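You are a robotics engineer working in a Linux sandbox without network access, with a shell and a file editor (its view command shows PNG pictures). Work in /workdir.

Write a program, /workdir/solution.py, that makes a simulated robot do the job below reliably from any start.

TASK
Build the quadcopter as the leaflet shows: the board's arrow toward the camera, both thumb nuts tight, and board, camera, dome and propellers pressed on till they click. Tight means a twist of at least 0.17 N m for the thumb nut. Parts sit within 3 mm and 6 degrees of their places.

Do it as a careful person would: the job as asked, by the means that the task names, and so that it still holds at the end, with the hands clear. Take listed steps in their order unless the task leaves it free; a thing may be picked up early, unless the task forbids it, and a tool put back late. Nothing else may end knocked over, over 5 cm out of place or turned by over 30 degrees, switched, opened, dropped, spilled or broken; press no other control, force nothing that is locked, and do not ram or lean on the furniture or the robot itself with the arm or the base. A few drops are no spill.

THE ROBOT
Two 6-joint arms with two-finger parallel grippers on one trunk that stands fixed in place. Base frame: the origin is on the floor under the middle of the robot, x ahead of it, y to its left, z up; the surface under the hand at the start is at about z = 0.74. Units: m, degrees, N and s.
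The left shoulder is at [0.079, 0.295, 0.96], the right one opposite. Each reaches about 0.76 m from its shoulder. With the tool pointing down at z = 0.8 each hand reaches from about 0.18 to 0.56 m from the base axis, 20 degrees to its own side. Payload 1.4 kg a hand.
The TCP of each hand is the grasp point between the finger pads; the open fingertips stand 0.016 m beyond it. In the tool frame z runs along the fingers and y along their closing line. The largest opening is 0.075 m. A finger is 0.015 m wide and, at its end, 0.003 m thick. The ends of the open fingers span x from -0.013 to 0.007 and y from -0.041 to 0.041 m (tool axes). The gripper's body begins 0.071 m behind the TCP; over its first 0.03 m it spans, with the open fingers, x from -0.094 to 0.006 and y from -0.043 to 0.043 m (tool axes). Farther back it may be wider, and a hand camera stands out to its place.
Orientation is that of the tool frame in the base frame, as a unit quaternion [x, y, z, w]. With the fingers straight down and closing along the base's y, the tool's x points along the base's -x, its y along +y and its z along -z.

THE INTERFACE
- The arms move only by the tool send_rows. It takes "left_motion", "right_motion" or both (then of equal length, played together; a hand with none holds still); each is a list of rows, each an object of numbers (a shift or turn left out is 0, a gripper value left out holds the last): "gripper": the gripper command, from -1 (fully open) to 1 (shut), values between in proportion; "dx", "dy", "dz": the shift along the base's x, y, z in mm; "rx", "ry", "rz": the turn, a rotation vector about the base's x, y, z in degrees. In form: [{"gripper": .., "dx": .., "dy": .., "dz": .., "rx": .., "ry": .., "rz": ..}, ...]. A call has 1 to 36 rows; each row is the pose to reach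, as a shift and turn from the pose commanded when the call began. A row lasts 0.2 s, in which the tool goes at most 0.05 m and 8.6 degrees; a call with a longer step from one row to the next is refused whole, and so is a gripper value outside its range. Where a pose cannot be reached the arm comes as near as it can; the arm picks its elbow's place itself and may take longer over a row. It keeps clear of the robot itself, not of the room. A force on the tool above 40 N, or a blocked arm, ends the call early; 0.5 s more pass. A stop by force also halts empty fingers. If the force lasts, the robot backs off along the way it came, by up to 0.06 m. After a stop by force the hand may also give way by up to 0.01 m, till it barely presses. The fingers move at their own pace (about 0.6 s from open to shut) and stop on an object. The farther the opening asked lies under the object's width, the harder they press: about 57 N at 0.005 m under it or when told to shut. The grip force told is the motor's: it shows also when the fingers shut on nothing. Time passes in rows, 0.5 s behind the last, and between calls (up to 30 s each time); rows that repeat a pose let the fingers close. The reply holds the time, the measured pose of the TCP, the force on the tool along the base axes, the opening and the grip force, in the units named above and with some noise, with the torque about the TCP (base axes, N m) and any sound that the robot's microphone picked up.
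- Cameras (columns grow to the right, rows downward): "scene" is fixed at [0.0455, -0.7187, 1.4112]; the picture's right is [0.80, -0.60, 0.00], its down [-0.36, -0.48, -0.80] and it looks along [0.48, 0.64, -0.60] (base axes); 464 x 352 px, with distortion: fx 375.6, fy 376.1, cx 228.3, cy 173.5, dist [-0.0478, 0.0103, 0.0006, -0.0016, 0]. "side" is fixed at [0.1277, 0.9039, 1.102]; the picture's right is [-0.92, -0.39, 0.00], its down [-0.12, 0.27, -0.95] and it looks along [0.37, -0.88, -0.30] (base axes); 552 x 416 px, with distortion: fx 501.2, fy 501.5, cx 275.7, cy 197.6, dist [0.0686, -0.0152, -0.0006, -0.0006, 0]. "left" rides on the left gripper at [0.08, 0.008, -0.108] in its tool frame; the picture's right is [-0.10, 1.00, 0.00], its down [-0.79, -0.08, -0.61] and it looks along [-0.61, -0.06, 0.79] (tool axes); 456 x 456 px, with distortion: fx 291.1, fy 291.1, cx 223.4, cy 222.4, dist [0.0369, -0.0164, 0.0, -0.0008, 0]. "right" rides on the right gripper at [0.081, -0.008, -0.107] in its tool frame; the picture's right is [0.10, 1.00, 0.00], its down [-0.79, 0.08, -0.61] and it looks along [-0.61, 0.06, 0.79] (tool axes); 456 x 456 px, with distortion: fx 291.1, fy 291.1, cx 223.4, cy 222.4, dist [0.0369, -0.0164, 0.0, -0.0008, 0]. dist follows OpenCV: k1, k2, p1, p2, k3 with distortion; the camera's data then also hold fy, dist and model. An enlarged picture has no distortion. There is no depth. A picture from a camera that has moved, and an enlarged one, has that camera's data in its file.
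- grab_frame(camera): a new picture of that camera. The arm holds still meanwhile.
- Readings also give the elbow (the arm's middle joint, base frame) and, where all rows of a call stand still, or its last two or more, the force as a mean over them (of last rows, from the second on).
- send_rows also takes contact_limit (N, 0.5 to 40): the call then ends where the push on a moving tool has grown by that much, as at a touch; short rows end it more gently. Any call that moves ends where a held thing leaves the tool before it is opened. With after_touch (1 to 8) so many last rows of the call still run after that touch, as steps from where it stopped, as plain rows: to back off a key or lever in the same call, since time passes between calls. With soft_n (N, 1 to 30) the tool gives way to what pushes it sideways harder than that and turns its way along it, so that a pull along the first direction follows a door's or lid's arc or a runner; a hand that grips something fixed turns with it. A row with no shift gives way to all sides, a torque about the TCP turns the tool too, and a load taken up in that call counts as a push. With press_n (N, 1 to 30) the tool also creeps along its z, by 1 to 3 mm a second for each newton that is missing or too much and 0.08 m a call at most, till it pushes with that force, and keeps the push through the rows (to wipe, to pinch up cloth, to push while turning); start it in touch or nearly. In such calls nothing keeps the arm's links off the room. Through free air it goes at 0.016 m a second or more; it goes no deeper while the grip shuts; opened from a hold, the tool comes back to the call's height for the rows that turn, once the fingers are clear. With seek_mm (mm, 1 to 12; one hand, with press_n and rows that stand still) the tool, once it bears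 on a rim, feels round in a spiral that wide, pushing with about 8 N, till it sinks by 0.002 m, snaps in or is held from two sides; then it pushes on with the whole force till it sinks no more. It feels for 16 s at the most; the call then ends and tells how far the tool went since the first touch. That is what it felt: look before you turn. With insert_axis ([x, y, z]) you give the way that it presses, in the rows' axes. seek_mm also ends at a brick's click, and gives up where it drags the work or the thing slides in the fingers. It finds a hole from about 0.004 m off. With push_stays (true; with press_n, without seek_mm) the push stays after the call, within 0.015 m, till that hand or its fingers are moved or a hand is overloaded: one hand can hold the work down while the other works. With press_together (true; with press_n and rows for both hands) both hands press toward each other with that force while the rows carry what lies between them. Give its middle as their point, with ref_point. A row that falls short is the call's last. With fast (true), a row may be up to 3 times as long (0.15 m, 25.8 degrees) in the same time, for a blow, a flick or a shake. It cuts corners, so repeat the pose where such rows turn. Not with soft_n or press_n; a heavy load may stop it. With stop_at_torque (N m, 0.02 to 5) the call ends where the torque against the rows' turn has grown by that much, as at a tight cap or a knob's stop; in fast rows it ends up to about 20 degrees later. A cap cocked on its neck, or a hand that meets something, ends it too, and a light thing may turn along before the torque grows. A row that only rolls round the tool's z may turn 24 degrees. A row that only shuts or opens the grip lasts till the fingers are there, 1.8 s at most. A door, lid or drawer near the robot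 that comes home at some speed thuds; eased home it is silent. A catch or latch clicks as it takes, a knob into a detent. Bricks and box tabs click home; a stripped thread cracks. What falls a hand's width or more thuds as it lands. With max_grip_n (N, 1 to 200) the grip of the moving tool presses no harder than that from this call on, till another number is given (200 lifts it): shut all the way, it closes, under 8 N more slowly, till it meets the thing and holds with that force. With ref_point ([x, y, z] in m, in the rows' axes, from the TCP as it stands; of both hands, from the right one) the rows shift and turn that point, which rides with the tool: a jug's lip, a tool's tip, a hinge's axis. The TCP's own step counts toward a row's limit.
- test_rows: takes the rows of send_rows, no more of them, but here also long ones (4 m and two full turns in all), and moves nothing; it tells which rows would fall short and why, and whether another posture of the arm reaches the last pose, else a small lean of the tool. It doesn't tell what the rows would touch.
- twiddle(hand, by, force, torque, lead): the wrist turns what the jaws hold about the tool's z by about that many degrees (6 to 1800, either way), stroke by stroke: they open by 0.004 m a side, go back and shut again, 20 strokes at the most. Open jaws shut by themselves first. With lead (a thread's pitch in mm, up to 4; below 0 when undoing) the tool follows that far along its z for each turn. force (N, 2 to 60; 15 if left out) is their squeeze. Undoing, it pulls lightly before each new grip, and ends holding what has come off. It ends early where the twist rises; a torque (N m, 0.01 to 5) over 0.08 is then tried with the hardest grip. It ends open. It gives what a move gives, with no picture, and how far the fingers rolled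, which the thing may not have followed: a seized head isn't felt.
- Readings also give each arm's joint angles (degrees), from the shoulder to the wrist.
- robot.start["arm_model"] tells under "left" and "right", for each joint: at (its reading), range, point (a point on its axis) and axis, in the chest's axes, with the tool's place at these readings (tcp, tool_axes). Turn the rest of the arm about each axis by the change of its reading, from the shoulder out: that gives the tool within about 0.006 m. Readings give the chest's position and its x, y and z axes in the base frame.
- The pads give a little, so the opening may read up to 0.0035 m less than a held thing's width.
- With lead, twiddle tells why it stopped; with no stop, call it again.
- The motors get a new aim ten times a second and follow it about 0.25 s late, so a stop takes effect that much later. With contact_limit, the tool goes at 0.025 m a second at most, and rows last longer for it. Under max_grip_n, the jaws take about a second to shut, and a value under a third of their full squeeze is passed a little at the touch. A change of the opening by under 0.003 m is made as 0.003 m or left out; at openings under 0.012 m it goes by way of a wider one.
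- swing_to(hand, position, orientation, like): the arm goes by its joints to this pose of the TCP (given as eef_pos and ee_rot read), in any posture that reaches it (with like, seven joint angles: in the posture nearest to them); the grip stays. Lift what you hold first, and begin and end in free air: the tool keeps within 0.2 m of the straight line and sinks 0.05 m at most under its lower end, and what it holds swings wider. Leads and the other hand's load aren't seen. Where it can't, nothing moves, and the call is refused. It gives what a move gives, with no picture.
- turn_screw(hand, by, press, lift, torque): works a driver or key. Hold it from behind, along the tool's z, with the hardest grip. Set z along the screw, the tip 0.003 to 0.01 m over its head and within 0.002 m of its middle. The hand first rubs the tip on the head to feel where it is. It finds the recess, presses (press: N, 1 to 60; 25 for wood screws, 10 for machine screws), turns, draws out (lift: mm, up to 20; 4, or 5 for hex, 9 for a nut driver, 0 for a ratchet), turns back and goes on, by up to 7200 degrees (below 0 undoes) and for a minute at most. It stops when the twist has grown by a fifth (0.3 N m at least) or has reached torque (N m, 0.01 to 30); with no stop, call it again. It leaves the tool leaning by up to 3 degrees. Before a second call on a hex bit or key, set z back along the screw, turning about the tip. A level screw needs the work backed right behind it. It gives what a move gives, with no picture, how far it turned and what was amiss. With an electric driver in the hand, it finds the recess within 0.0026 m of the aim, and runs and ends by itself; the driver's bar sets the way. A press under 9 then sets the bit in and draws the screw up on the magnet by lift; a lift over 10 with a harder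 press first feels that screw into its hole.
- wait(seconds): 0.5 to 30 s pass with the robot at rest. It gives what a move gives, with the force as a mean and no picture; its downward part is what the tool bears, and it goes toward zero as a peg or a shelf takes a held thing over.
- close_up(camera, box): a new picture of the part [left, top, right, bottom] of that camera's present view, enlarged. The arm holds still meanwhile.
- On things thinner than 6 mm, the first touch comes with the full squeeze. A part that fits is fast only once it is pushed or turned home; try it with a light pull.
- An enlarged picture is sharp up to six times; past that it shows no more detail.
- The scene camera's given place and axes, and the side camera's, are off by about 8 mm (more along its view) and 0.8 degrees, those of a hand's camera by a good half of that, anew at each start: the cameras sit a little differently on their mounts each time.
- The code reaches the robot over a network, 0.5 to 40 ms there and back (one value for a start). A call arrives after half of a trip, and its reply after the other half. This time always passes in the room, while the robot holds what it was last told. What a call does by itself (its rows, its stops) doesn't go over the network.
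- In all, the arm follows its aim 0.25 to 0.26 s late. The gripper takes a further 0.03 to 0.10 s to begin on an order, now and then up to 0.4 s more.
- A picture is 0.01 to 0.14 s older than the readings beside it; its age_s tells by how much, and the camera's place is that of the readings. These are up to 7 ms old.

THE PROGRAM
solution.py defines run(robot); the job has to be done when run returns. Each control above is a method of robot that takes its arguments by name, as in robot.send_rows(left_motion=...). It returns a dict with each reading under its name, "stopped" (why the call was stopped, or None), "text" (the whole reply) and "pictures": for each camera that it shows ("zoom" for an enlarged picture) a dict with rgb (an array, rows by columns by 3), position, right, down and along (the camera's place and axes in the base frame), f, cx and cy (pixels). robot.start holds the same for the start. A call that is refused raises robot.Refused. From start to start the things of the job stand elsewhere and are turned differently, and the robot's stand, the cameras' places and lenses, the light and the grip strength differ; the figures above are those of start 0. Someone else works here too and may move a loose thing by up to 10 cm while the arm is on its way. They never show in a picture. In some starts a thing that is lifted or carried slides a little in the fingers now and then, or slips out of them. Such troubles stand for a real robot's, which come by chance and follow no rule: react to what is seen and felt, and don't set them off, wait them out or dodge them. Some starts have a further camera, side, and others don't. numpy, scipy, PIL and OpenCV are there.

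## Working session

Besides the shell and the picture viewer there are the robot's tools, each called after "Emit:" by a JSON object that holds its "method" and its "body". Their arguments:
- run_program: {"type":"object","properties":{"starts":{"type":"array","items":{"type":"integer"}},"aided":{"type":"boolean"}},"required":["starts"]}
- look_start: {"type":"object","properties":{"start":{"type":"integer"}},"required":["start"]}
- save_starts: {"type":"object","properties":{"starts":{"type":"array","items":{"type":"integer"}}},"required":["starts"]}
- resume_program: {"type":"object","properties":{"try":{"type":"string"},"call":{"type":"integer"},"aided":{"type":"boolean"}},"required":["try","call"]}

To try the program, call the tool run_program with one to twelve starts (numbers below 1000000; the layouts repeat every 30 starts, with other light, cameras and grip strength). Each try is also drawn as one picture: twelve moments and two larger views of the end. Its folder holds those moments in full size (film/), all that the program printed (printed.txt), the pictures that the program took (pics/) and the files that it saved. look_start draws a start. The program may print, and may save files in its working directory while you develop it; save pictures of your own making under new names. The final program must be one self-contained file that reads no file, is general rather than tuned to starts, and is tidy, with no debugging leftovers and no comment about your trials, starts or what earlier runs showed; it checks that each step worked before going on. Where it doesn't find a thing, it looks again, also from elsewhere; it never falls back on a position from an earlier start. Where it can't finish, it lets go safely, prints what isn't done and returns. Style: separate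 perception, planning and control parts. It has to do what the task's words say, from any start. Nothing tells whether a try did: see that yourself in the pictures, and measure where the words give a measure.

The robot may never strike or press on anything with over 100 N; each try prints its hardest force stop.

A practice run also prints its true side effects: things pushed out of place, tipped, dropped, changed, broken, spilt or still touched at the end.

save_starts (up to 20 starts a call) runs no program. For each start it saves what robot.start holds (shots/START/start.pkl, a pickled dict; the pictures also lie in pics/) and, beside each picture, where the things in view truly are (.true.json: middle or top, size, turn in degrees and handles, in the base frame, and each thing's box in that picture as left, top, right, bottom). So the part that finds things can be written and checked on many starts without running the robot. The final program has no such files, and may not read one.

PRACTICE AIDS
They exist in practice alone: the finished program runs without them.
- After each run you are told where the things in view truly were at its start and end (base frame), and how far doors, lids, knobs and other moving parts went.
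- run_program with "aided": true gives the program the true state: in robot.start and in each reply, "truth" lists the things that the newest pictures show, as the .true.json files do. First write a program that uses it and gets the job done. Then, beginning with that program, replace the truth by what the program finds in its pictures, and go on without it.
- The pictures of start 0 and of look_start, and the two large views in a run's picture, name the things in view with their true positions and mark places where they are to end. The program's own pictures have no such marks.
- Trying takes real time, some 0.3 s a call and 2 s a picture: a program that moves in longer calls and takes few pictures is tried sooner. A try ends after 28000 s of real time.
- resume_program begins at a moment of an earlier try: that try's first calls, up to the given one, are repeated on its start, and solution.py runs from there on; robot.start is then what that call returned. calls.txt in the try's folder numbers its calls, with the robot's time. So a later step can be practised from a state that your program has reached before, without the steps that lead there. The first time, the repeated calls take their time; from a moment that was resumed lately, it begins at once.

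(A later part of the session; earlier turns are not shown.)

View /workdir/runs/077_start337/film.png

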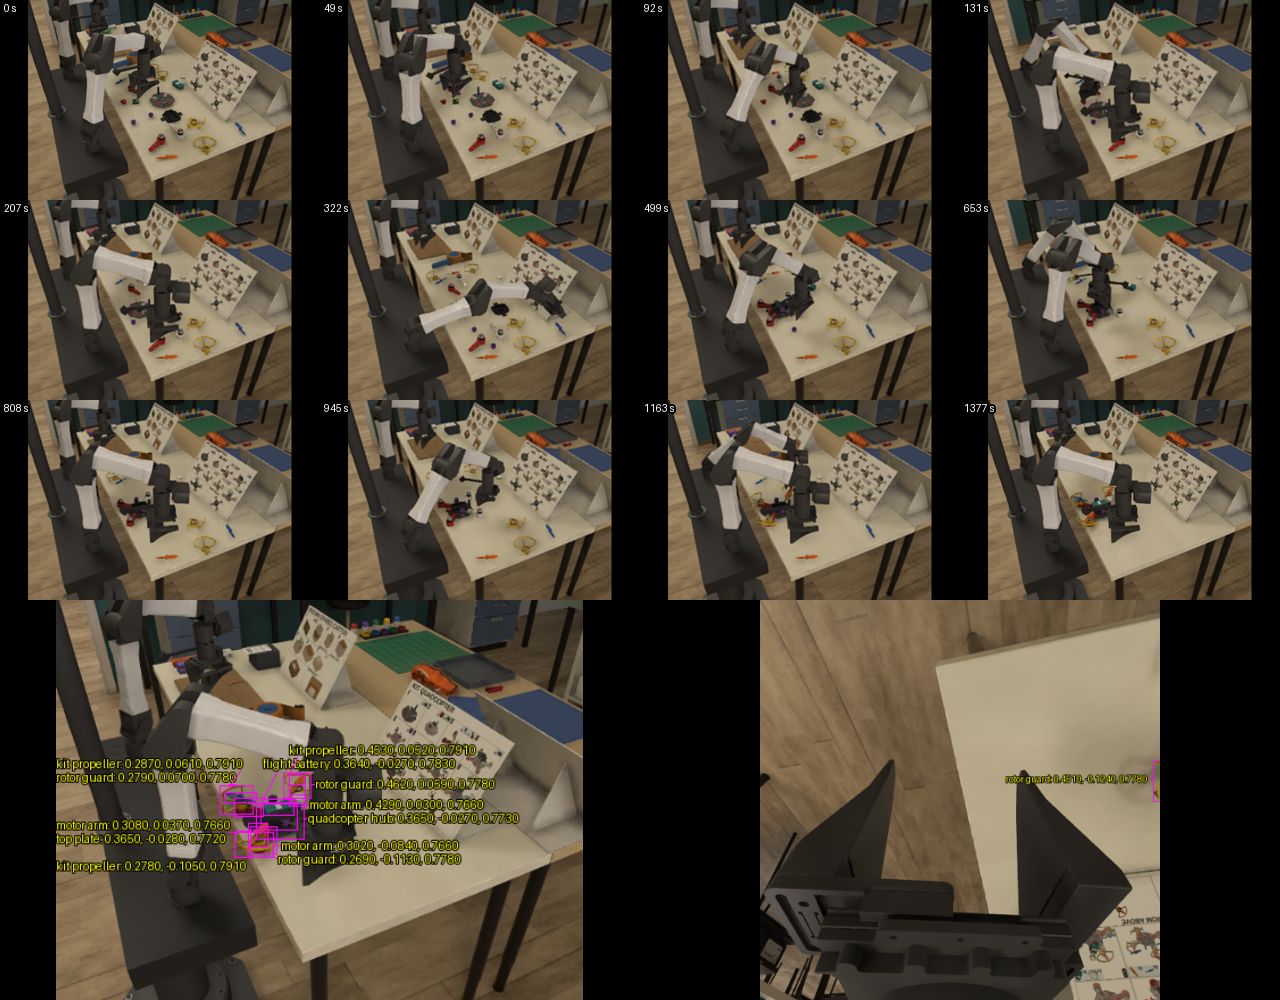

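```bash
cd /workdir && cmp solution.py /tmp/solution_077.py && echo identical && wc -l solution.py && python3 -c "import ast;ast.parse(open('solution.py').read());print('parses')" && grep -nE "open\(|pickle|imread|imwrite|truth|\.save|start [0-9]|trial" solution.py | head -20
```

```text
identical
2749 solution.py
parses
1110:                         for yaw in yaws), key=lambda trial: trial.score).T
1151:        trials = [shift_into_place(view, model, T, others[:1], reach) for T in starts]
1152:        if max(trial.score for trial in trials) < 0.28:
1155:        for T in (trial.T for trial in sorted(trials, key=lambda trial: -trial.score * trial.count)[:3]):
1202:            trials = [shift_into_place(view, model, T, others[:1], 0.03 * view.f / T[2, 3])
1204:            fits = [refine([view], model, trial.T, spread(8, 15), others, (10, 6, 4, 3))
1205:                    for trial in sorted(trials, key=lambda trial: -trial.score * trial.count ** 0.5)[:14]]
```

Emit:
{"method": "run_program", "body": {"starts": [344,345,346,347,348,349,350,351,352,353,354,355]}}

```text
start 344: the program ran to its end; ended at 1408 s after 1492 calls; force stops 0; side effects: none; picture: runs/078_start344/film.png
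truly, at the start (base frame, m): quadcopter hub middle [0.446, -0.012, 0.773], turned -94.0 degrees; motor arm middle [0.291, -0.377, 0.765], turned 97.0 degrees; rotor guard middle [0.525, -0.268, 0.754], turned -89.0 degrees; motor arm middle [0.404, 0.107, 0.765], turned -5.0 degrees; rotor guard middle [0.536, 0.214, 0.754], turned 83.0 degrees; motor arm middle [0.396, 0.253, 0.765], turned 90.0 degrees; rotor guard middle [0.524, 0.347, 0.754], turned 79.0 degrees; motor arm middle [0.416, -0.277, 0.765], turned -95.0 degrees; rotor guard middle [0.594, -0.379, 0.754], turned 91.0 degrees; top plate middle [0.44, -0.15, 0.748], turned 0.0 degrees; flight battery middle [0.267, -0.026, 0.755], turned -55.0 degrees; kit propeller middle [0.317, -0.209, 0.748], turned -81.0 degrees; kit propeller middle [0.293, 0.259, 0.748], turned 82.0 degrees; kit propeller middle [0.352, 0.364, 0.748], turned -9.0 degrees; kit propeller middle [0.49, -0.391, 0.748], turned -73.0 degrees; control board middle [0.502, 0.104, 0.745], turned -104.0 degrees
truly, at the end (base frame, m): quadcopter hub middle [0.352, -0.008, 0.773], turned -94.0 degrees; motor arm middle [0.289, -0.064, 0.766], turned -138.0 degrees; rotor guard middle [0.255, -0.094, 0.778], turned -138.0 degrees; motor arm middle [0.297, 0.056, 0.766], turned 131.0 degrees; rotor guard middle [0.267, 0.09, 0.778], turned 131.0 degrees; motor arm middle [0.417, 0.048, 0.766], turned 40.0 degrees; rotor guard middle [0.451, 0.077, 0.778], turned 40.0 degrees; motor arm middle [0.409, -0.071, 0.766], turned -48.0 degrees; rotor guard middle [0.439, -0.104, 0.778], turned -48.0 degrees; top plate middle [0.352, -0.008, 0.772], turned -94.0 degrees; flight battery middle [0.351, -0.009, 0.783], turned -94.0 degrees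; kit propeller middle [0.265, -0.086, 0.791], turned -139.0 degrees; kit propeller middle [0.275, 0.081, 0.791], turned -48.0 degrees; kit propeller middle [0.442, 0.069, 0.791], turned 39.0 degrees; kit propeller middle [0.431, -0.096, 0.791], turned -47.0 degrees; control board middle [0.352, -0.008, 0.756], turned -94.0 degrees
Setback: the white arm does not go in.

start 345: the program ran to its end; ended at 1271 s after 1305 calls; force stops 0; side effects: none; picture: runs/078_start345/film.png
truly, at the start (base frame, m): quadcopter hub middle [0.54, -0.061, 0.773], turned 77.0 degrees; motor arm middle [0.351, -0.306, 0.765], turned 115.0 degrees; rotor guard middle [0.585, -0.292, 0.754], turned -90.0 degrees; motor arm middle [0.367, 0.088, 0.765], turned 162.0 degrees; rotor guard middle [0.574, 0.165, 0.754], turned 2.0 degrees; motor arm middle [0.484, 0.213, 0.765], turned 91.0 degrees; rotor guard middle [0.58, 0.291, 0.754], turned 90.0 degrees; motor arm middle [0.443, -0.328, 0.765], turned -85.0 degrees; rotor guard middle [0.773, -0.375, 0.754], turned -158.0 degrees; top plate middle [0.49, -0.2, 0.748], turned 0.0 degrees; flight battery middle [0.525, 0.064, 0.755], turned -84.0 degrees; kit propeller middle [0.421, -0.431, 0.748], turned -1.0 degrees; kit propeller middle [0.333, 0.23, 0.748], turned -171.0 degrees; kit propeller middle [0.418, 0.311, 0.748], turned -9.0 degrees; kit propeller middle [0.327, -0.179, 0.748], turned -57.0 degrees; control board middle [0.31, -0.058, 0.745], turned -109.0 degrees
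truly, at the end (base frame, m): quadcopter hub middle [0.362, 0.029, 0.773], turned -92.0 degrees; motor arm middle [0.3, -0.029, 0.766], turned -137.0 degrees; rotor guard middle [0.451, -0.066, 0.778], turned -46.0 degrees; motor arm middle [0.304, 0.091, 0.766], turned 133.0 degrees; rotor guard middle [0.274, 0.123, 0.778], turned 134.0 degrees; motor arm middle [0.424, 0.087, 0.766], turned 43.0 degrees; rotor guard middle [0.457, 0.117, 0.778], turned 43.0 degrees; motor arm middle [0.42, -0.033, 0.766], turned -47.0 degrees; rotor guard middle [0.267, -0.059, 0.778], turned -138.0 degrees; top plate middle [0.363, 0.028, 0.772], turned -92.0 degrees; flight battery middle [0.363, 0.028, 0.783], turned -92.0 degrees; kit propeller middle [0.276, -0.051, 0.791], turned 41.0 degrees; kit propeller middle [0.282, 0.115, 0.791], turned 134.0 degrees; kit propeller middle [0.448, 0.11, 0.791], turned 42.0 degrees; kit propeller middle [0.443, -0.057, 0.791], turned -46.0 degrees; control board middle [0.362, 0.029, 0.756], turned -92.0 degrees

start 346: the program ran to its end; ended at 1387 s after 1404 calls; force stops 0; side effects: none; picture: runs/078_start346/film.png
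truly, at the start (base frame, m): quadcopter hub middle [0.502, 0.109, 0.773], turned -78.0 degrees; motor arm middle [0.333, -0.18, 0.765], turned -67.0 degrees; rotor guard middle [0.608, -0.11, 0.754], turned -91.0 degrees; motor arm middle [0.338, 0.349, 0.765], turned -65.0 degrees; rotor guard middle [0.587, 0.311, 0.754], turned 90.0 degrees; motor arm middle [0.468, 0.385, 0.765], turned 115.0 degrees; rotor guard middle [0.615, 0.443, 0.754], turned 82.0 degrees; motor arm middle [0.421, -0.173, 0.765], turned -77.0 degrees; rotor guard middle [0.688, -0.249, 0.754], turned 96.0 degrees; top plate middle [0.482, -0.046, 0.748], turned 0.0 degrees; flight battery middle [0.335, 0.221, 0.755], turned -114.0 degrees; kit propeller middle [0.428, -0.292, 0.748], turned -22.0 degrees; kit propeller middle [0.563, 0.232, 0.748], turned -8.0 degrees; kit propeller middle [0.423, 0.485, 0.748], turned 4.0 degrees; kit propeller middle [0.528, -0.211, 0.748], turned -7.0 degrees; control board middle [0.664, 0.103, 0.745], turned -168.0 degrees
truly, at the end (base frame, m): quadcopter hub middle [0.369, 0.041, 0.773], turned -94.0 degrees; motor arm middle [0.304, -0.014, 0.766], turned -139.0 degrees; rotor guard middle [0.455, -0.056, 0.778], turned -47.0 degrees; motor arm middle [0.313, 0.105, 0.766], turned 131.0 degrees; rotor guard middle [0.468, 0.125, 0.778], turned 40.0 degrees; motor arm middle [0.433, 0.096, 0.766], turned 40.0 degrees; rotor guard middle [0.284, 0.139, 0.778], turned 130.0 degrees; motor arm middle [0.425, -0.023, 0.766], turned -48.0 degrees; rotor guard middle [0.27, -0.044, 0.778], turned -139.0 degrees; top plate middle [0.368, 0.041, 0.772], turned 86.0 degrees; flight battery middle [0.368, 0.041, 0.783], turned -94.0 degrees;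 kit propeller middle [0.28, -0.036, 0.791], turned -140.0 degrees; kit propeller middle [0.291, 0.13, 0.791], turned -48.0 degrees; kit propeller middle [0.458, 0.118, 0.791], turned 39.0 degrees; kit propeller middle [0.446, -0.047, 0.791], turned 133.0 degrees; control board middle [0.369, 0.041, 0.756], turned -94.0 degrees

start 347: the program ran to its end; ended at 2586 s after 1569 calls; force stops 0; side effects: none; picture: runs/078_start347/film.png
truly, at the start (base frame, m): quadcopter hub middle [0.5, -0.015, 0.773], turned -90.0 degrees; motor arm middle [0.329, -0.239, 0.765], turned -151.0 degrees; rotor guard middle [0.62, -0.234, 0.754], turned -77.0 degrees; motor arm middle [0.397, 0.229, 0.765], turned 78.0 degrees; rotor guard middle [0.594, 0.221, 0.754], turned 87.0 degrees; motor arm middle [0.468, 0.22, 0.765], turned 91.0 degrees; rotor guard middle [0.609, 0.346, 0.754], turned 75.0 degrees; motor arm middle [0.466, -0.273, 0.765], turned 97.0 degrees; rotor guard middle [0.641, -0.379, 0.754], turned 128.0 degrees; top plate middle [0.49, -0.15, 0.748], turned 0.0 degrees; flight battery middle [0.536, 0.112, 0.755], turned 120.0 degrees; kit propeller middle [0.297, -0.019, 0.748], turned -103.0 degrees; kit propeller middle [0.46, 0.359, 0.748], turned 27.0 degrees; kit propeller middle [0.323, 0.291, 0.748], turned 88.0 degrees; kit propeller middle [0.372, -0.344, 0.748], turned 19.0 degrees; control board middle [0.309, 0.172, 0.745], turned -79.0 degrees
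truly, at the end (base frame, m): quadcopter hub middle [0.352, -0.046, 0.773], turned -93.0 degrees; motor arm middle [0.289, -0.103, 0.766], turned -138.0 degrees; rotor guard middle [0.579, -0.202, 0.75], turned 82.0 degrees; motor arm middle [0.294, 0.017, 0.766], turned 133.0 degrees; rotor guard middle [0.448, 0.042, 0.778], turned 43.0 degrees; motor arm middle [0.414, 0.012, 0.766], turned 43.0 degrees; rotor guard middle [0.263, 0.049, 0.778], turned 133.0 degrees; motor arm middle [0.409, -0.109, 0.766], turned -48.0 degrees; rotor guard middle [0.641, -0.379, 0.754], turned 128.0 degrees; top plate middle [0.351, -0.045, 0.772], turned -93.0 degrees; flight battery middle [0.536, 0.112, 0.755], turned 120.0 degrees; kit propeller middle [0.475, -0.381, 0.748], turned 179.0 degrees; kit propeller middle [0.46, 0.359, 0.748], turned 27.0 degrees; kit propeller middle [0.323, 0.291, 0.748], turned 88.0 degrees; kit propeller middle [0.372, -0.344, 0.748], turned 19.0 degrees; control board middle [0.352, -0.046, 0.756], turned -93.0 degrees
Setback: the yellow guard is not held as it should be.
Setback: the yellow guard did not come along.
Setback: the yellow guard did not come along.
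Setback: the yellow guard did not come along.
Setback: the yellow guard did not come along.
Setback: the yellow guard did not come along.
Setback: the yellow guard did not come along.
Setback: the yellow guard did not come along.
Setback: the yellow guard did not come along.
Setback: the yellow guard did not come along.
Setback: the yellow guard did not come along.
Setback: the yellow guard did not come along.
Setback: the yellow guard did not come along.
Setback: the yellow guard did not come along.
Setback: the yellow guard did not come along.
Setback: the yellow guard did not come along.
Setback: the yellow guard did not come along.
Setback: the yellow guard did not come along.
Setback: the yellow guard did not come along.
Setback: the yellow guard did not come along.
Setback: the yellow guard did not come along.
Setback: the yellow guard did not come along.
Setback: the yellow guard did not come along.
Setback: the yellow guard did not come along.
Setback: the yellow guard did not come along.
Setback: the yellow guard did not come along.
Setback: the yellow guard did not come along.
Setback: the yellow guard did not come along.
Setback: the yellow guard did not come along.
Setback: the yellow guard did not come along.
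Not done: the yellow guard.
Not done: the yellow guard.
Not done: the blue prop.
Not done: the orange prop.
Not done: the blue prop.
Not done: the orange prop.
Not done: the teal battery.
Not done: the white dome.

start 348: the program ran to its end; ended at 1296 s after 1323 calls; force stops 0; side effects: none; picture: runs/078_start348/film.png
truly, at the start (base frame, m): quadcopter hub middle [0.475, 0.105, 0.773], turned -100.0 degrees; motor arm middle [0.456, -0.187, 0.765], turned -152.0 degrees; rotor guard middle [0.615, -0.118, 0.754], turned -180.0 degrees; motor arm middle [0.42, 0.252, 0.765], turned 1.0 degrees; rotor guard middle [0.587, 0.308, 0.754], turned 91.0 degrees; motor arm middle [0.314, 0.176, 0.765], turned 97.0 degrees; rotor guard middle [0.576, 0.447, 0.754], turned 101.0 degrees; motor arm middle [0.32, -0.169, 0.765], turned -120.0 degrees; rotor guard middle [0.653, -0.255, 0.754], turned -10.0 degrees; top plate middle [0.486, -0.051, 0.748], turned -4.0 degrees; flight battery middle [0.612, 0.164, 0.755], turned -145.0 degrees; kit propeller middle [0.317, 0.036, 0.748], turned -176.0 degrees; kit propeller middle [0.429, 0.334, 0.748], turned 146.0 degrees; kit propeller middle [0.711, 0.354, 0.748], turned 69.0 degrees; kit propeller middle [0.386, -0.297, 0.748], turned -163.0 degrees; control board middle [0.338, -0.02, 0.745], turned -178.0 degrees
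truly, at the end (base frame, m): quadcopter hub middle [0.364, -0.002, 0.773], turned -94.0 degrees; motor arm middle [0.3, -0.057, 0.766], turned -140.0 degrees; rotor guard middle [0.279, 0.096, 0.778], turned 131.0 degrees; motor arm middle [0.309, 0.063, 0.766], turned 131.0 degrees; rotor guard middle [0.463, 0.083, 0.778], turned 41.0 degrees; motor arm middle [0.43, 0.054, 0.766], turned 41.0 degrees; rotor guard middle [0.266, -0.086, 0.778], turned -139.0 degrees; motor arm middle [0.42, -0.066, 0.766], turned -50.0 degrees; rotor guard middle [0.448, -0.1, 0.778], turned -50.0 degrees; top plate middle [0.365, -0.002, 0.772], turned -94.0 degrees; flight battery middle [0.366, -0.002, 0.783], turned -94.0 degrees; kit propeller middle [0.454, 0.075, 0.791], turned -140.0 degrees; kit propeller middle [0.288, 0.087, 0.791], turned 132.0 degrees; kit propeller middle [0.275, -0.078, 0.791], turned 39.0 degrees; kit propeller middle [0.441, -0.091, 0.791], turned 131.0 degrees; control board middle [0.364, -0.002, 0.756], turned -95.0 degrees

start 349: the program ran to its end; ended at 1278 s after 1296 calls; force stops 0; side effects: none; picture: runs/078_start349/film.png
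truly, at the start (base frame, m): quadcopter hub middle [0.505, -0.065, 0.773], turned -93.0 degrees; motor arm middle [0.354, -0.286, 0.765], turned -16.0 degrees; rotor guard middle [0.624, -0.293, 0.754], turned -90.0 degrees; motor arm middle [0.353, 0.166, 0.765], turned 113.0 degrees; rotor guard middle [0.606, 0.083, 0.754], turned 97.0 degrees; motor arm middle [0.473, 0.178, 0.765], turned 99.0 degrees; rotor guard middle [0.598, 0.232, 0.754], turned 111.0 degrees; motor arm middle [0.458, -0.325, 0.765], turned -96.0 degrees; rotor guard middle [0.619, -0.412, 0.754], turned -178.0 degrees; top plate middle [0.49, -0.2, 0.748], turned 0.0 degrees; flight battery middle [0.337, 0.041, 0.755], turned 90.0 degrees; kit propeller middle [0.436, -0.408, 0.748], turned -4.0 degrees; kit propeller middle [0.472, 0.305, 0.748], turned 65.0 degrees; kit propeller middle [0.342, 0.309, 0.748], turned -178.0 degrees; kit propeller middle [0.431, -0.464, 0.748], turned -1.0 degrees; control board middle [0.386, -0.095, 0.745], turned -121.0 degrees
truly, at the end (base frame, m): quadcopter hub middle [0.375, -0.038, 0.773], turned -93.0 degrees; motor arm middle [0.312, -0.096, 0.766], turned -137.0 degrees; rotor guard middle [0.462, -0.134, 0.778], turned -48.0 degrees; motor arm middle [0.317, 0.025, 0.766], turned 133.0 degrees; rotor guard middle [0.47, 0.049, 0.778], turned 43.0 degrees; motor arm middle [0.438, 0.019, 0.766], turned 43.0 degrees; rotor guard middle [0.287, 0.058, 0.778], turned 133.0 degrees; motor arm middle [0.432, -0.101, 0.766], turned -48.0 degrees; rotor guard middle [0.279, -0.126, 0.778], turned -138.0 degrees; top plate middle [0.374, -0.038, 0.772], turned -93.0 degrees; flight battery middle [0.374, -0.037, 0.783], turned 87.0 degrees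; kit propeller middle [0.288, -0.119, 0.791], turned 41.0 degrees; kit propeller middle [0.295, 0.049, 0.791], turned -46.0 degrees; kit propeller middle [0.462, 0.041, 0.791], turned 42.0 degrees; kit propeller middle [0.454, -0.125, 0.791], turned -47.0 degrees; control board middle [0.375, -0.038, 0.756], turned -93.0 degrees

start 350: the program ran to its end; ended at 1279 s after 1271 calls; force stops 0; side effects: none; picture: runs/078_start350/film.png
truly, at the start (base frame, m): quadcopter hub middle [0.481, -0.005, 0.773], turned -81.0 degrees; motor arm middle [0.376, -0.275, 0.765], turned -91.0 degrees; rotor guard middle [0.603, -0.202, 0.754], turned -108.0 degrees; motor arm middle [0.406, 0.201, 0.765], turned -108.0 degrees; rotor guard middle [0.59, 0.215, 0.754], turned 86.0 degrees; motor arm middle [0.3, 0.259, 0.765], turned 95.0 degrees; rotor guard middle [0.55, 0.35, 0.754], turned 80.0 degrees; motor arm middle [0.462, -0.29, 0.765], turned -66.0 degrees; rotor guard middle [0.714, -0.379, 0.754], turned 24.0 degrees; top plate middle [0.465, -0.16, 0.748], turned -2.0 degrees; flight battery middle [0.616, 0.094, 0.755], turned -170.0 degrees; kit propeller middle [0.363, -0.398, 0.748], turned -110.0 degrees; kit propeller middle [0.49, 0.226, 0.748], turned 106.0 degrees; kit propeller middle [0.419, 0.358, 0.748], turned 168.0 degrees; kit propeller middle [0.481, -0.399, 0.748], turned -34.0 degrees; control board middle [0.3, -0.077, 0.745], turned -101.0 degrees
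truly, at the end (base frame, m): quadcopter hub middle [0.373, -0.047, 0.773], turned -103.0 degrees; motor arm middle [0.301, -0.092, 0.766], turned -147.0 degrees; rotor guard middle [0.442, -0.157, 0.778], turned -58.0 degrees; motor arm middle [0.329, 0.025, 0.766], turned 121.0 degrees; rotor guard middle [0.264, -0.116, 0.778], turned -147.0 degrees; motor arm middle [0.447, -0.003, 0.766], turned 31.0 degrees; rotor guard middle [0.485, 0.02, 0.778], turned 30.0 degrees; motor arm middle [0.418, -0.12, 0.766], turned -58.0 degrees; rotor guard middle [0.306, 0.063, 0.778], turned 121.0 degrees; top plate middle [0.374, -0.047, 0.772], turned -104.0 degrees; flight battery middle [0.373, -0.048, 0.783], turned 77.0 degrees; kit propeller middle [0.274, -0.11, 0.791], turned -148.0 degrees; kit propeller middle [0.312, 0.053, 0.791], turned 122.0 degrees; kit propeller middle [0.475, 0.014, 0.791], turned 31.0 degrees; kit propeller middle [0.435, -0.147, 0.791], turned -56.0 degrees; control board middle [0.373, -0.047, 0.756], turned -103.0 degrees

start 351: the program ran to its end; ended at 1243 s after 1267 calls; force stops 0; side effects: none; picture: runs/078_start351/film.png
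truly, at the start (base frame, m): quadcopter hub middle [0.453, 0.031, 0.773], turned -90.0 degrees; motor arm middle [0.327, -0.192, 0.765], turned -84.0 degrees; rotor guard middle [0.543, -0.24, 0.754], turned -89.0 degrees; motor arm middle [0.3, 0.176, 0.765], turned 4.0 degrees; rotor guard middle [0.541, 0.209, 0.754], turned 87.0 degrees; motor arm middle [0.401, 0.212, 0.765], turned 96.0 degrees; rotor guard middle [0.531, 0.349, 0.754], turned -96.0 degrees; motor arm middle [0.437, -0.281, 0.765], turned -91.0 degrees; rotor guard middle [0.61, -0.38, 0.754], turned 148.0 degrees; top plate middle [0.456, -0.112, 0.748], turned 13.0 degrees; flight battery middle [0.234, 0.091, 0.755], turned -152.0 degrees; kit propeller middle [0.312, -0.357, 0.748], turned 70.0 degrees; kit propeller middle [0.404, 0.307, 0.748], turned -7.0 degrees; kit propeller middle [0.271, 0.338, 0.748], turned 179.0 degrees; kit propeller middle [0.459, -0.394, 0.748], turned 4.0 degrees; control board middle [0.578, 0.048, 0.745], turned 175.0 degrees
truly, at the end (base frame, m): quadcopter hub middle [0.352, 0.003, 0.773], turned -94.0 degrees; motor arm middle [0.289, -0.053, 0.766], turned -138.0 degrees; rotor guard middle [0.256, -0.083, 0.778], turned -137.0 degrees; motor arm middle [0.297, 0.068, 0.766], turned 131.0 degrees; rotor guard middle [0.451, 0.088, 0.778], turned 41.0 degrees; motor arm middle [0.417, 0.059, 0.766], turned 41.0 degrees; rotor guard middle [0.268, 0.101, 0.778], turned 131.0 degrees; motor arm middle [0.409, -0.06, 0.766], turned -48.0 degrees; rotor guard middle [0.439, -0.094, 0.778], turned -48.0 degrees; top plate middle [0.353, 0.003, 0.772], turned 86.0 degrees; flight battery middle [0.352, 0.002, 0.783], turned -94.0 degrees; kit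 propeller middle [0.264, -0.075, 0.791], turned 42.0 degrees; kit propeller middle [0.276, 0.092, 0.791], turned -48.0 degrees; kit propeller middle [0.442, 0.08, 0.791], turned 39.0 degrees; kit propeller middle [0.43, -0.085, 0.791], turned -47.0 degrees; control board middle [0.352, 0.003, 0.756], turned -94.0 degrees
Setback: the black plate is not where it was.
Setback: the yellow guard is not where it was.
Setback: the yellow guard does not lie as planned.

start 352: the program ran to its end; ended at 1319 s after 1311 calls; force stops 0; side effects: none; picture: runs/078_start352/film.png
truly, at the start (base frame, m): quadcopter hub middle [0.5, -0.065, 0.773], turned -90.0 degrees; motor arm middle [0.348, -0.24, 0.765], turned 141.0 degrees; rotor guard middle [0.659, -0.271, 0.754], turned -68.0 degrees; motor arm middle [0.4, 0.167, 0.765], turned 67.0 degrees; rotor guard middle [0.515, 0.169, 0.754], turned 87.0 degrees; motor arm middle [0.618, 0.006, 0.765], turned 69.0 degrees; rotor guard middle [0.533, 0.306, 0.754], turned 92.0 degrees; motor arm middle [0.486, -0.318, 0.765], turned -83.0 degrees; rotor guard middle [0.641, -0.402, 0.754], turned -88.0 degrees; top plate middle [0.49, -0.2, 0.748], turned 0.0 degrees; flight battery middle [0.3, -0.052, 0.755], turned 2.0 degrees; kit propeller middle [0.451, -0.434, 0.748], turned 14.0 degrees; kit propeller middle [0.42, 0.308, 0.748], turned 111.0 degrees; kit propeller middle [0.305, 0.109, 0.748], turned -89.0 degrees; kit propeller middle [0.301, -0.361, 0.748], turned -27.0 degrees; control board middle [0.336, 0.299, 0.745], turned 123.0 degrees
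truly, at the end (base frame, m): quadcopter hub middle [0.369, -0.015, 0.773], turned -92.0 degrees; motor arm middle [0.307, -0.073, 0.766], turned -137.0 degrees; rotor guard middle [0.458, -0.11, 0.778], turned -47.0 degrees; motor arm middle [0.311, 0.047, 0.766], turned 133.0 degrees; rotor guard middle [0.281, 0.08, 0.778], turned 133.0 degrees; motor arm middle [0.431, 0.043, 0.766], turned 43.0 degrees; rotor guard middle [0.463, 0.074, 0.778], turned 43.0 degrees; motor arm middle [0.427, -0.077, 0.766], turned -47.0 degrees; rotor guard middle [0.274, -0.104, 0.778], turned -137.0 degrees; top plate middle [0.368, -0.016, 0.772], turned -92.0 degrees; flight battery middle [0.367, -0.016, 0.783], turned -92.0 degrees; kit propeller middle [0.283, -0.096, 0.791], turned 42.0 degrees; kit propeller middle [0.289, 0.071, 0.791], turned 134.0 degrees; kit propeller middle [0.455, 0.065, 0.791], turned 43.0 degrees; kit propeller middle [0.45, -0.101, 0.791], turned -46.0 degrees; control board middle [0.369, -0.015, 0.756], turned -93.0 degrees

start 353: the program ran to its end; ended at 1399 s after 1399 calls; force stops 0; side effects: none; picture: runs/078_start353/film.png
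truly, at the start (base frame, m): quadcopter hub middle [0.538, -0.114, 0.773], turned -92.0 degrees; motor arm middle [0.374, -0.159, 0.765], turned -59.0 degrees; rotor guard middle [0.691, -0.298, 0.754], turned -171.0 degrees; motor arm middle [0.538, 0.119, 0.765], turned -97.0 degrees; rotor guard middle [0.645, 0.093, 0.754], turned -22.0 degrees; motor arm middle [0.37, 0.265, 0.765], turned -10.0 degrees; rotor guard middle [0.672, 0.233, 0.754], turned 97.0 degrees; motor arm middle [0.56, -0.419, 0.765], turned -124.0 degrees; rotor guard middle [0.705, -0.447, 0.754], turned -157.0 degrees; top plate middle [0.547, -0.285, 0.748], turned 0.0 degrees; flight battery middle [0.675, -0.034, 0.755], turned -141.0 degrees; kit propeller middle [0.422, -0.372, 0.748], turned -48.0 degrees; kit propeller middle [0.542, 0.223, 0.748], turned -14.0 degrees; kit propeller middle [0.51, 0.286, 0.748], turned -2.0 degrees; kit propeller middle [0.412, -0.482, 0.748], turned 144.0 degrees; control board middle [0.412, 0.131, 0.745], turned -162.0 degrees
truly, at the end (base frame, m): quadcopter hub middle [0.412, -0.015, 0.773], turned -89.0 degrees; motor arm middle [0.351, 0.043, 0.766], turned 136.0 degrees; rotor guard middle [0.507, -0.104, 0.778], turned -43.0 degrees; motor arm middle [0.354, -0.077, 0.766], turned -133.0 degrees; rotor guard middle [0.503, 0.078, 0.778], turned 46.0 degrees; motor arm middle [0.472, 0.046, 0.766], turned 46.0 degrees; rotor guard middle [0.318, 0.074, 0.778], turned 137.0 degrees; motor arm middle [0.474, -0.074, 0.766], turned -44.0 degrees; rotor guard middle [0.323, -0.109, 0.778], turned -133.0 degrees; top plate middle [0.413, -0.015, 0.772], turned -89.0 degrees; flight battery middle [0.412, -0.016, 0.783], turned -89.0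 degrees; kit propeller middle [0.331, -0.101, 0.791], turned 46.0 degrees; kit propeller middle [0.327, 0.066, 0.791], turned -43.0 degrees; kit propeller middle [0.494, 0.069, 0.791], turned 45.0 degrees; kit propeller middle [0.498, -0.097, 0.791], turned 138.0 degrees; control board middle [0.412, -0.015, 0.756], turned -89.0 degrees
Setback: something is in the way of the right hand.

start 354: the program ran to its end; ended at 1282 s after 1306 calls; force stops 0; side effects: none; picture: runs/078_start354/film.png
truly, at the start (base frame, m): quadcopter hub middle [0.456, 0.058, 0.773], turned -89.0 degrees; motor arm middle [0.253, -0.18, 0.765], turned -85.0 degrees; rotor guard middle [0.578, -0.185, 0.754], turned -94.0 degrees; motor arm middle [0.262, 0.27, 0.765], turned 109.0 degrees; rotor guard middle [0.551, 0.263, 0.754], turned 87.0 degrees; motor arm middle [0.374, 0.315, 0.765], turned 167.0 degrees; rotor guard middle [0.551, 0.386, 0.754], turned 97.0 degrees; motor arm middle [0.427, -0.23, 0.765], turned -93.0 degrees; rotor guard middle [0.73, -0.318, 0.754], turned 151.0 degrees; top plate middle [0.44, -0.1, 0.748], turned 0.0 degrees; flight battery middle [0.596, 0.152, 0.755], turned -119.0 degrees; kit propeller middle [0.334, -0.272, 0.748], turned -11.0 degrees; kit propeller middle [0.273, 0.106, 0.748], turned -29.0 degrees; kit propeller middle [0.31, 0.403, 0.748], turned -18.0 degrees; kit propeller middle [0.422, -0.366, 0.748], turned 0.0 degrees; control board middle [0.276, 0.008, 0.745], turned -15.0 degrees
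truly, at the end (base frame, m): quadcopter hub middle [0.357, 0.042, 0.773], turned -93.0 degrees; motor arm middle [0.294, -0.014, 0.766], turned -138.0 degrees; rotor guard middle [0.444, -0.053, 0.778], turned -47.0 degrees; motor arm middle [0.301, 0.105, 0.766], turned 132.0 degrees; rotor guard middle [0.27, 0.139, 0.778], turned 132.0 degrees; motor arm middle [0.42, 0.1, 0.766], turned 42.0 degrees; rotor guard middle [0.454, 0.129, 0.778], turned 41.0 degrees; motor arm middle [0.414, -0.02, 0.766], turned -47.0 degrees; rotor guard middle [0.261, -0.044, 0.778], turned -138.0 degrees; top plate middle [0.358, 0.042, 0.772], turned -94.0 degrees; flight battery middle [0.357, 0.043, 0.783], turned -94.0 degrees; kit propeller middle [0.27, -0.036, 0.791], turned 41.0 degrees; kit propeller middle [0.279, 0.13, 0.791], turned -47.0 degrees; kit propeller middle [0.445, 0.122, 0.791], turned 41.0 degrees; kit propeller middle [0.436, -0.044, 0.791], turned -46.0 degrees; control board middle [0.357, 0.042, 0.756], turned -93.0 degrees
Setback: the white dome is not held as it should be.

start 355: the program ran to its end; ended at 1300 s after 1340 calls; force stops 0; side effects: none; picture: runs/078_start355/film.png
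truly, at the start (base frame, m): quadcopter hub middle [0.468, 0.04, 0.773], turned -88.0 degrees; motor arm middle [0.442, -0.225, 0.765], turned -93.0 degrees; rotor guard middle [0.635, -0.185, 0.754], turned -82.0 degrees; motor arm middle [0.441, 0.344, 0.765], turned -163.0 degrees; rotor guard middle [0.63, 0.264, 0.754], turned -93.0 degrees; motor arm middle [0.534, 0.179, 0.765], turned 89.0 degrees; rotor guard middle [0.612, 0.395, 0.754], turned 93.0 degrees; motor arm middle [0.641, 0.023, 0.765], turned -73.0 degrees; rotor guard middle [0.663, -0.34, 0.754], turned 57.0 degrees; top plate middle [0.445, -0.105, 0.748], turned -5.0 degrees; flight battery middle [0.314, 0.378, 0.755], turned -72.0 degrees; kit propeller middle [0.52, -0.333, 0.748], turned 13.0 degrees; kit propeller middle [0.437, 0.435, 0.748], turned 4.0 degrees; kit propeller middle [0.322, 0.262, 0.748], turned 44.0 degrees; kit propeller middle [0.329, -0.342, 0.748], turned 20.0 degrees; control board middle [0.313, -0.059, 0.745], turned -174.0 degrees
truly, at the end (base frame, m): quadcopter hub middle [0.36, 0.037, 0.773], turned -91.0 degrees; motor arm middle [0.302, 0.098, 0.766], turned 134.0 degrees; rotor guard middle [0.451, -0.056, 0.778], turned -45.0 degrees; motor arm middle [0.299, -0.022, 0.766], turned -136.0 degrees; rotor guard middle [0.454, 0.126, 0.778], turned 44.0 degrees; motor arm middle [0.421, 0.095, 0.766], turned 43.0 degrees; rotor guard middle [0.27, 0.13, 0.778], turned 134.0 degrees; motor arm middle [0.419, -0.024, 0.766], turned -45.0 degrees; rotor guard middle [0.267, -0.053, 0.778], turned -137.0 degrees; top plate middle [0.361, 0.036, 0.772], turned -91.0 degrees; flight battery middle [0.36, 0.035, 0.783], turned -91.0 degrees; kit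 propeller middle [0.275, -0.045, 0.791], turned 42.0 degrees; kit propeller middle [0.279, 0.121, 0.791], turned -45.0 degrees; kit propeller middle [0.445, 0.118, 0.791], turned 42.0 degrees; kit propeller middle [0.442, -0.047, 0.791], turned -44.0 degrees; control board middle [0.36, 0.037, 0.756], turned -92.0 degrees
```

```bash
cd /workdir && wc -l runs/078_start347/calls.txt && head -5 runs/078_start347/calls.txt && wc -l src/*.py && grep -n "did not come along" src/*.py && cat dev/brief.sh dev/res.sh dev/full.sh dev/sheet.py
```

```text
1569 runs/078_start347/calls.txt
1 0.8 s swing_to
2 3.8 s send_rows
3 4.5 s swing_to
4 6.4 s send_rows
5 7.4 s wait
   110 src/a_geom.py
   178 src/b_solid.py
   123 src/c_parts.py
   181 src/d_fit.py
   125 src/e_kin.py
   155 src/f_belief.py
   446 src/g_scene.py
   657 src/h_plan.py
   172 src/i_hand.py
   622 src/j_job.py
     8 src/k_run.py
  2777 total
src/j_job.py:159:            raise Setback(f'the {part} did not come along')
#!/bin/bash
# brief.sh RUN a b
awk -v a=$2 -v b=$3 '$1>=a && $1<=b' /workdir/runs/$1/log.txt | grep -E " (MOVE|SETBACK|askew|DOWN|gripped|DROPPED|lie|LOST|confirm|RAKED${4:+|$4}) " | cut -c1-${W:-150}
#!/bin/bash
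# res.sh TRY CALL [max setbacks] [calls more] -> solution.py that resumes from a snapshot
cat > /tmp/xr.py <<PY
def run(robot):
    global MOST_SETBACKS
    MOST_SETBACKS=${3:-3}
    b=fresh(unsnap('/workdir/runs/$1/snap_$2.pkl',Spy(robot)))
    DEV.stop=DEV.calls+${4:-100000}
    with contextlib.suppress(Enough): b.build()
    b.finish()
PY
/workdir/dev/mk.sh dev/hooks.py dev/xl.py /tmp/xr.py
#!/bin/bash
cat > /tmp/xf.py <<PY
def run(robot):
    global MOST_SETBACKS
    MOST_SETBACKS=${1:-8}
    b=Builder(Spy(robot))
    try: b.build()
    finally: b.finish()
PY
/workdir/dev/mk.sh dev/hooks.py dev/xl.py /tmp/xf.py
import sys,glob,os,cv2,numpy as np
# sheet.py RUN a b [step] [kind] [size]
run,a,b=sys.argv[1],int(sys.argv[2]),int(sys.argv[3]); step=int(sys.argv[4]) if len(sys.argv)>4 else 1
kind=sys.argv[5] if len(sys.argv)>5 else ''; S=int(sys.argv[6]) if len(sys.argv)>6 else 256
d=glob.glob(f'/workdir/runs/{run}')[0]
L=[l.split() for l in open(d+'/calls.txt')]
cs=[(int(l[0]),l[1]) for l in L if l[-1] in('grab_frame','close_up')]
fs=sorted((f for f in glob.glob(d+'/pics/*.png') if not os.path.basename(f).startswith('000')),key=lambda f:int(os.path.basename(f).split('_')[0]))
print(len(cs),len(fs))
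sel=[(c,f) for c,f in zip(cs,fs) if a<=c[0]<=b and (kind in ('','all') or any(k in f for k in kind.split(',')))][::step]
n=max(1,1536//S); sel=sel[:n*n]
im=np.zeros((S*((len(sel)+n-1)//n),S*n,3),np.uint8)
for k,(c,f) in enumerate(sel):
    p=cv2.resize(cv2.imread(f),(S,S),interpolation=cv2.INTER_AREA)[::-1,::-1].copy()
    cv2.putText(p,f"{c[0]} {c[1]} {os.path.basename(f).split('_')[1][0]}",(3,14),0,.45,(0,255,255))
    im[k//n*S:k//n*S+S,k%n*S:k%n*S+S]=p
cv2.imwrite('/workdir/v/sheet.png',im)
```

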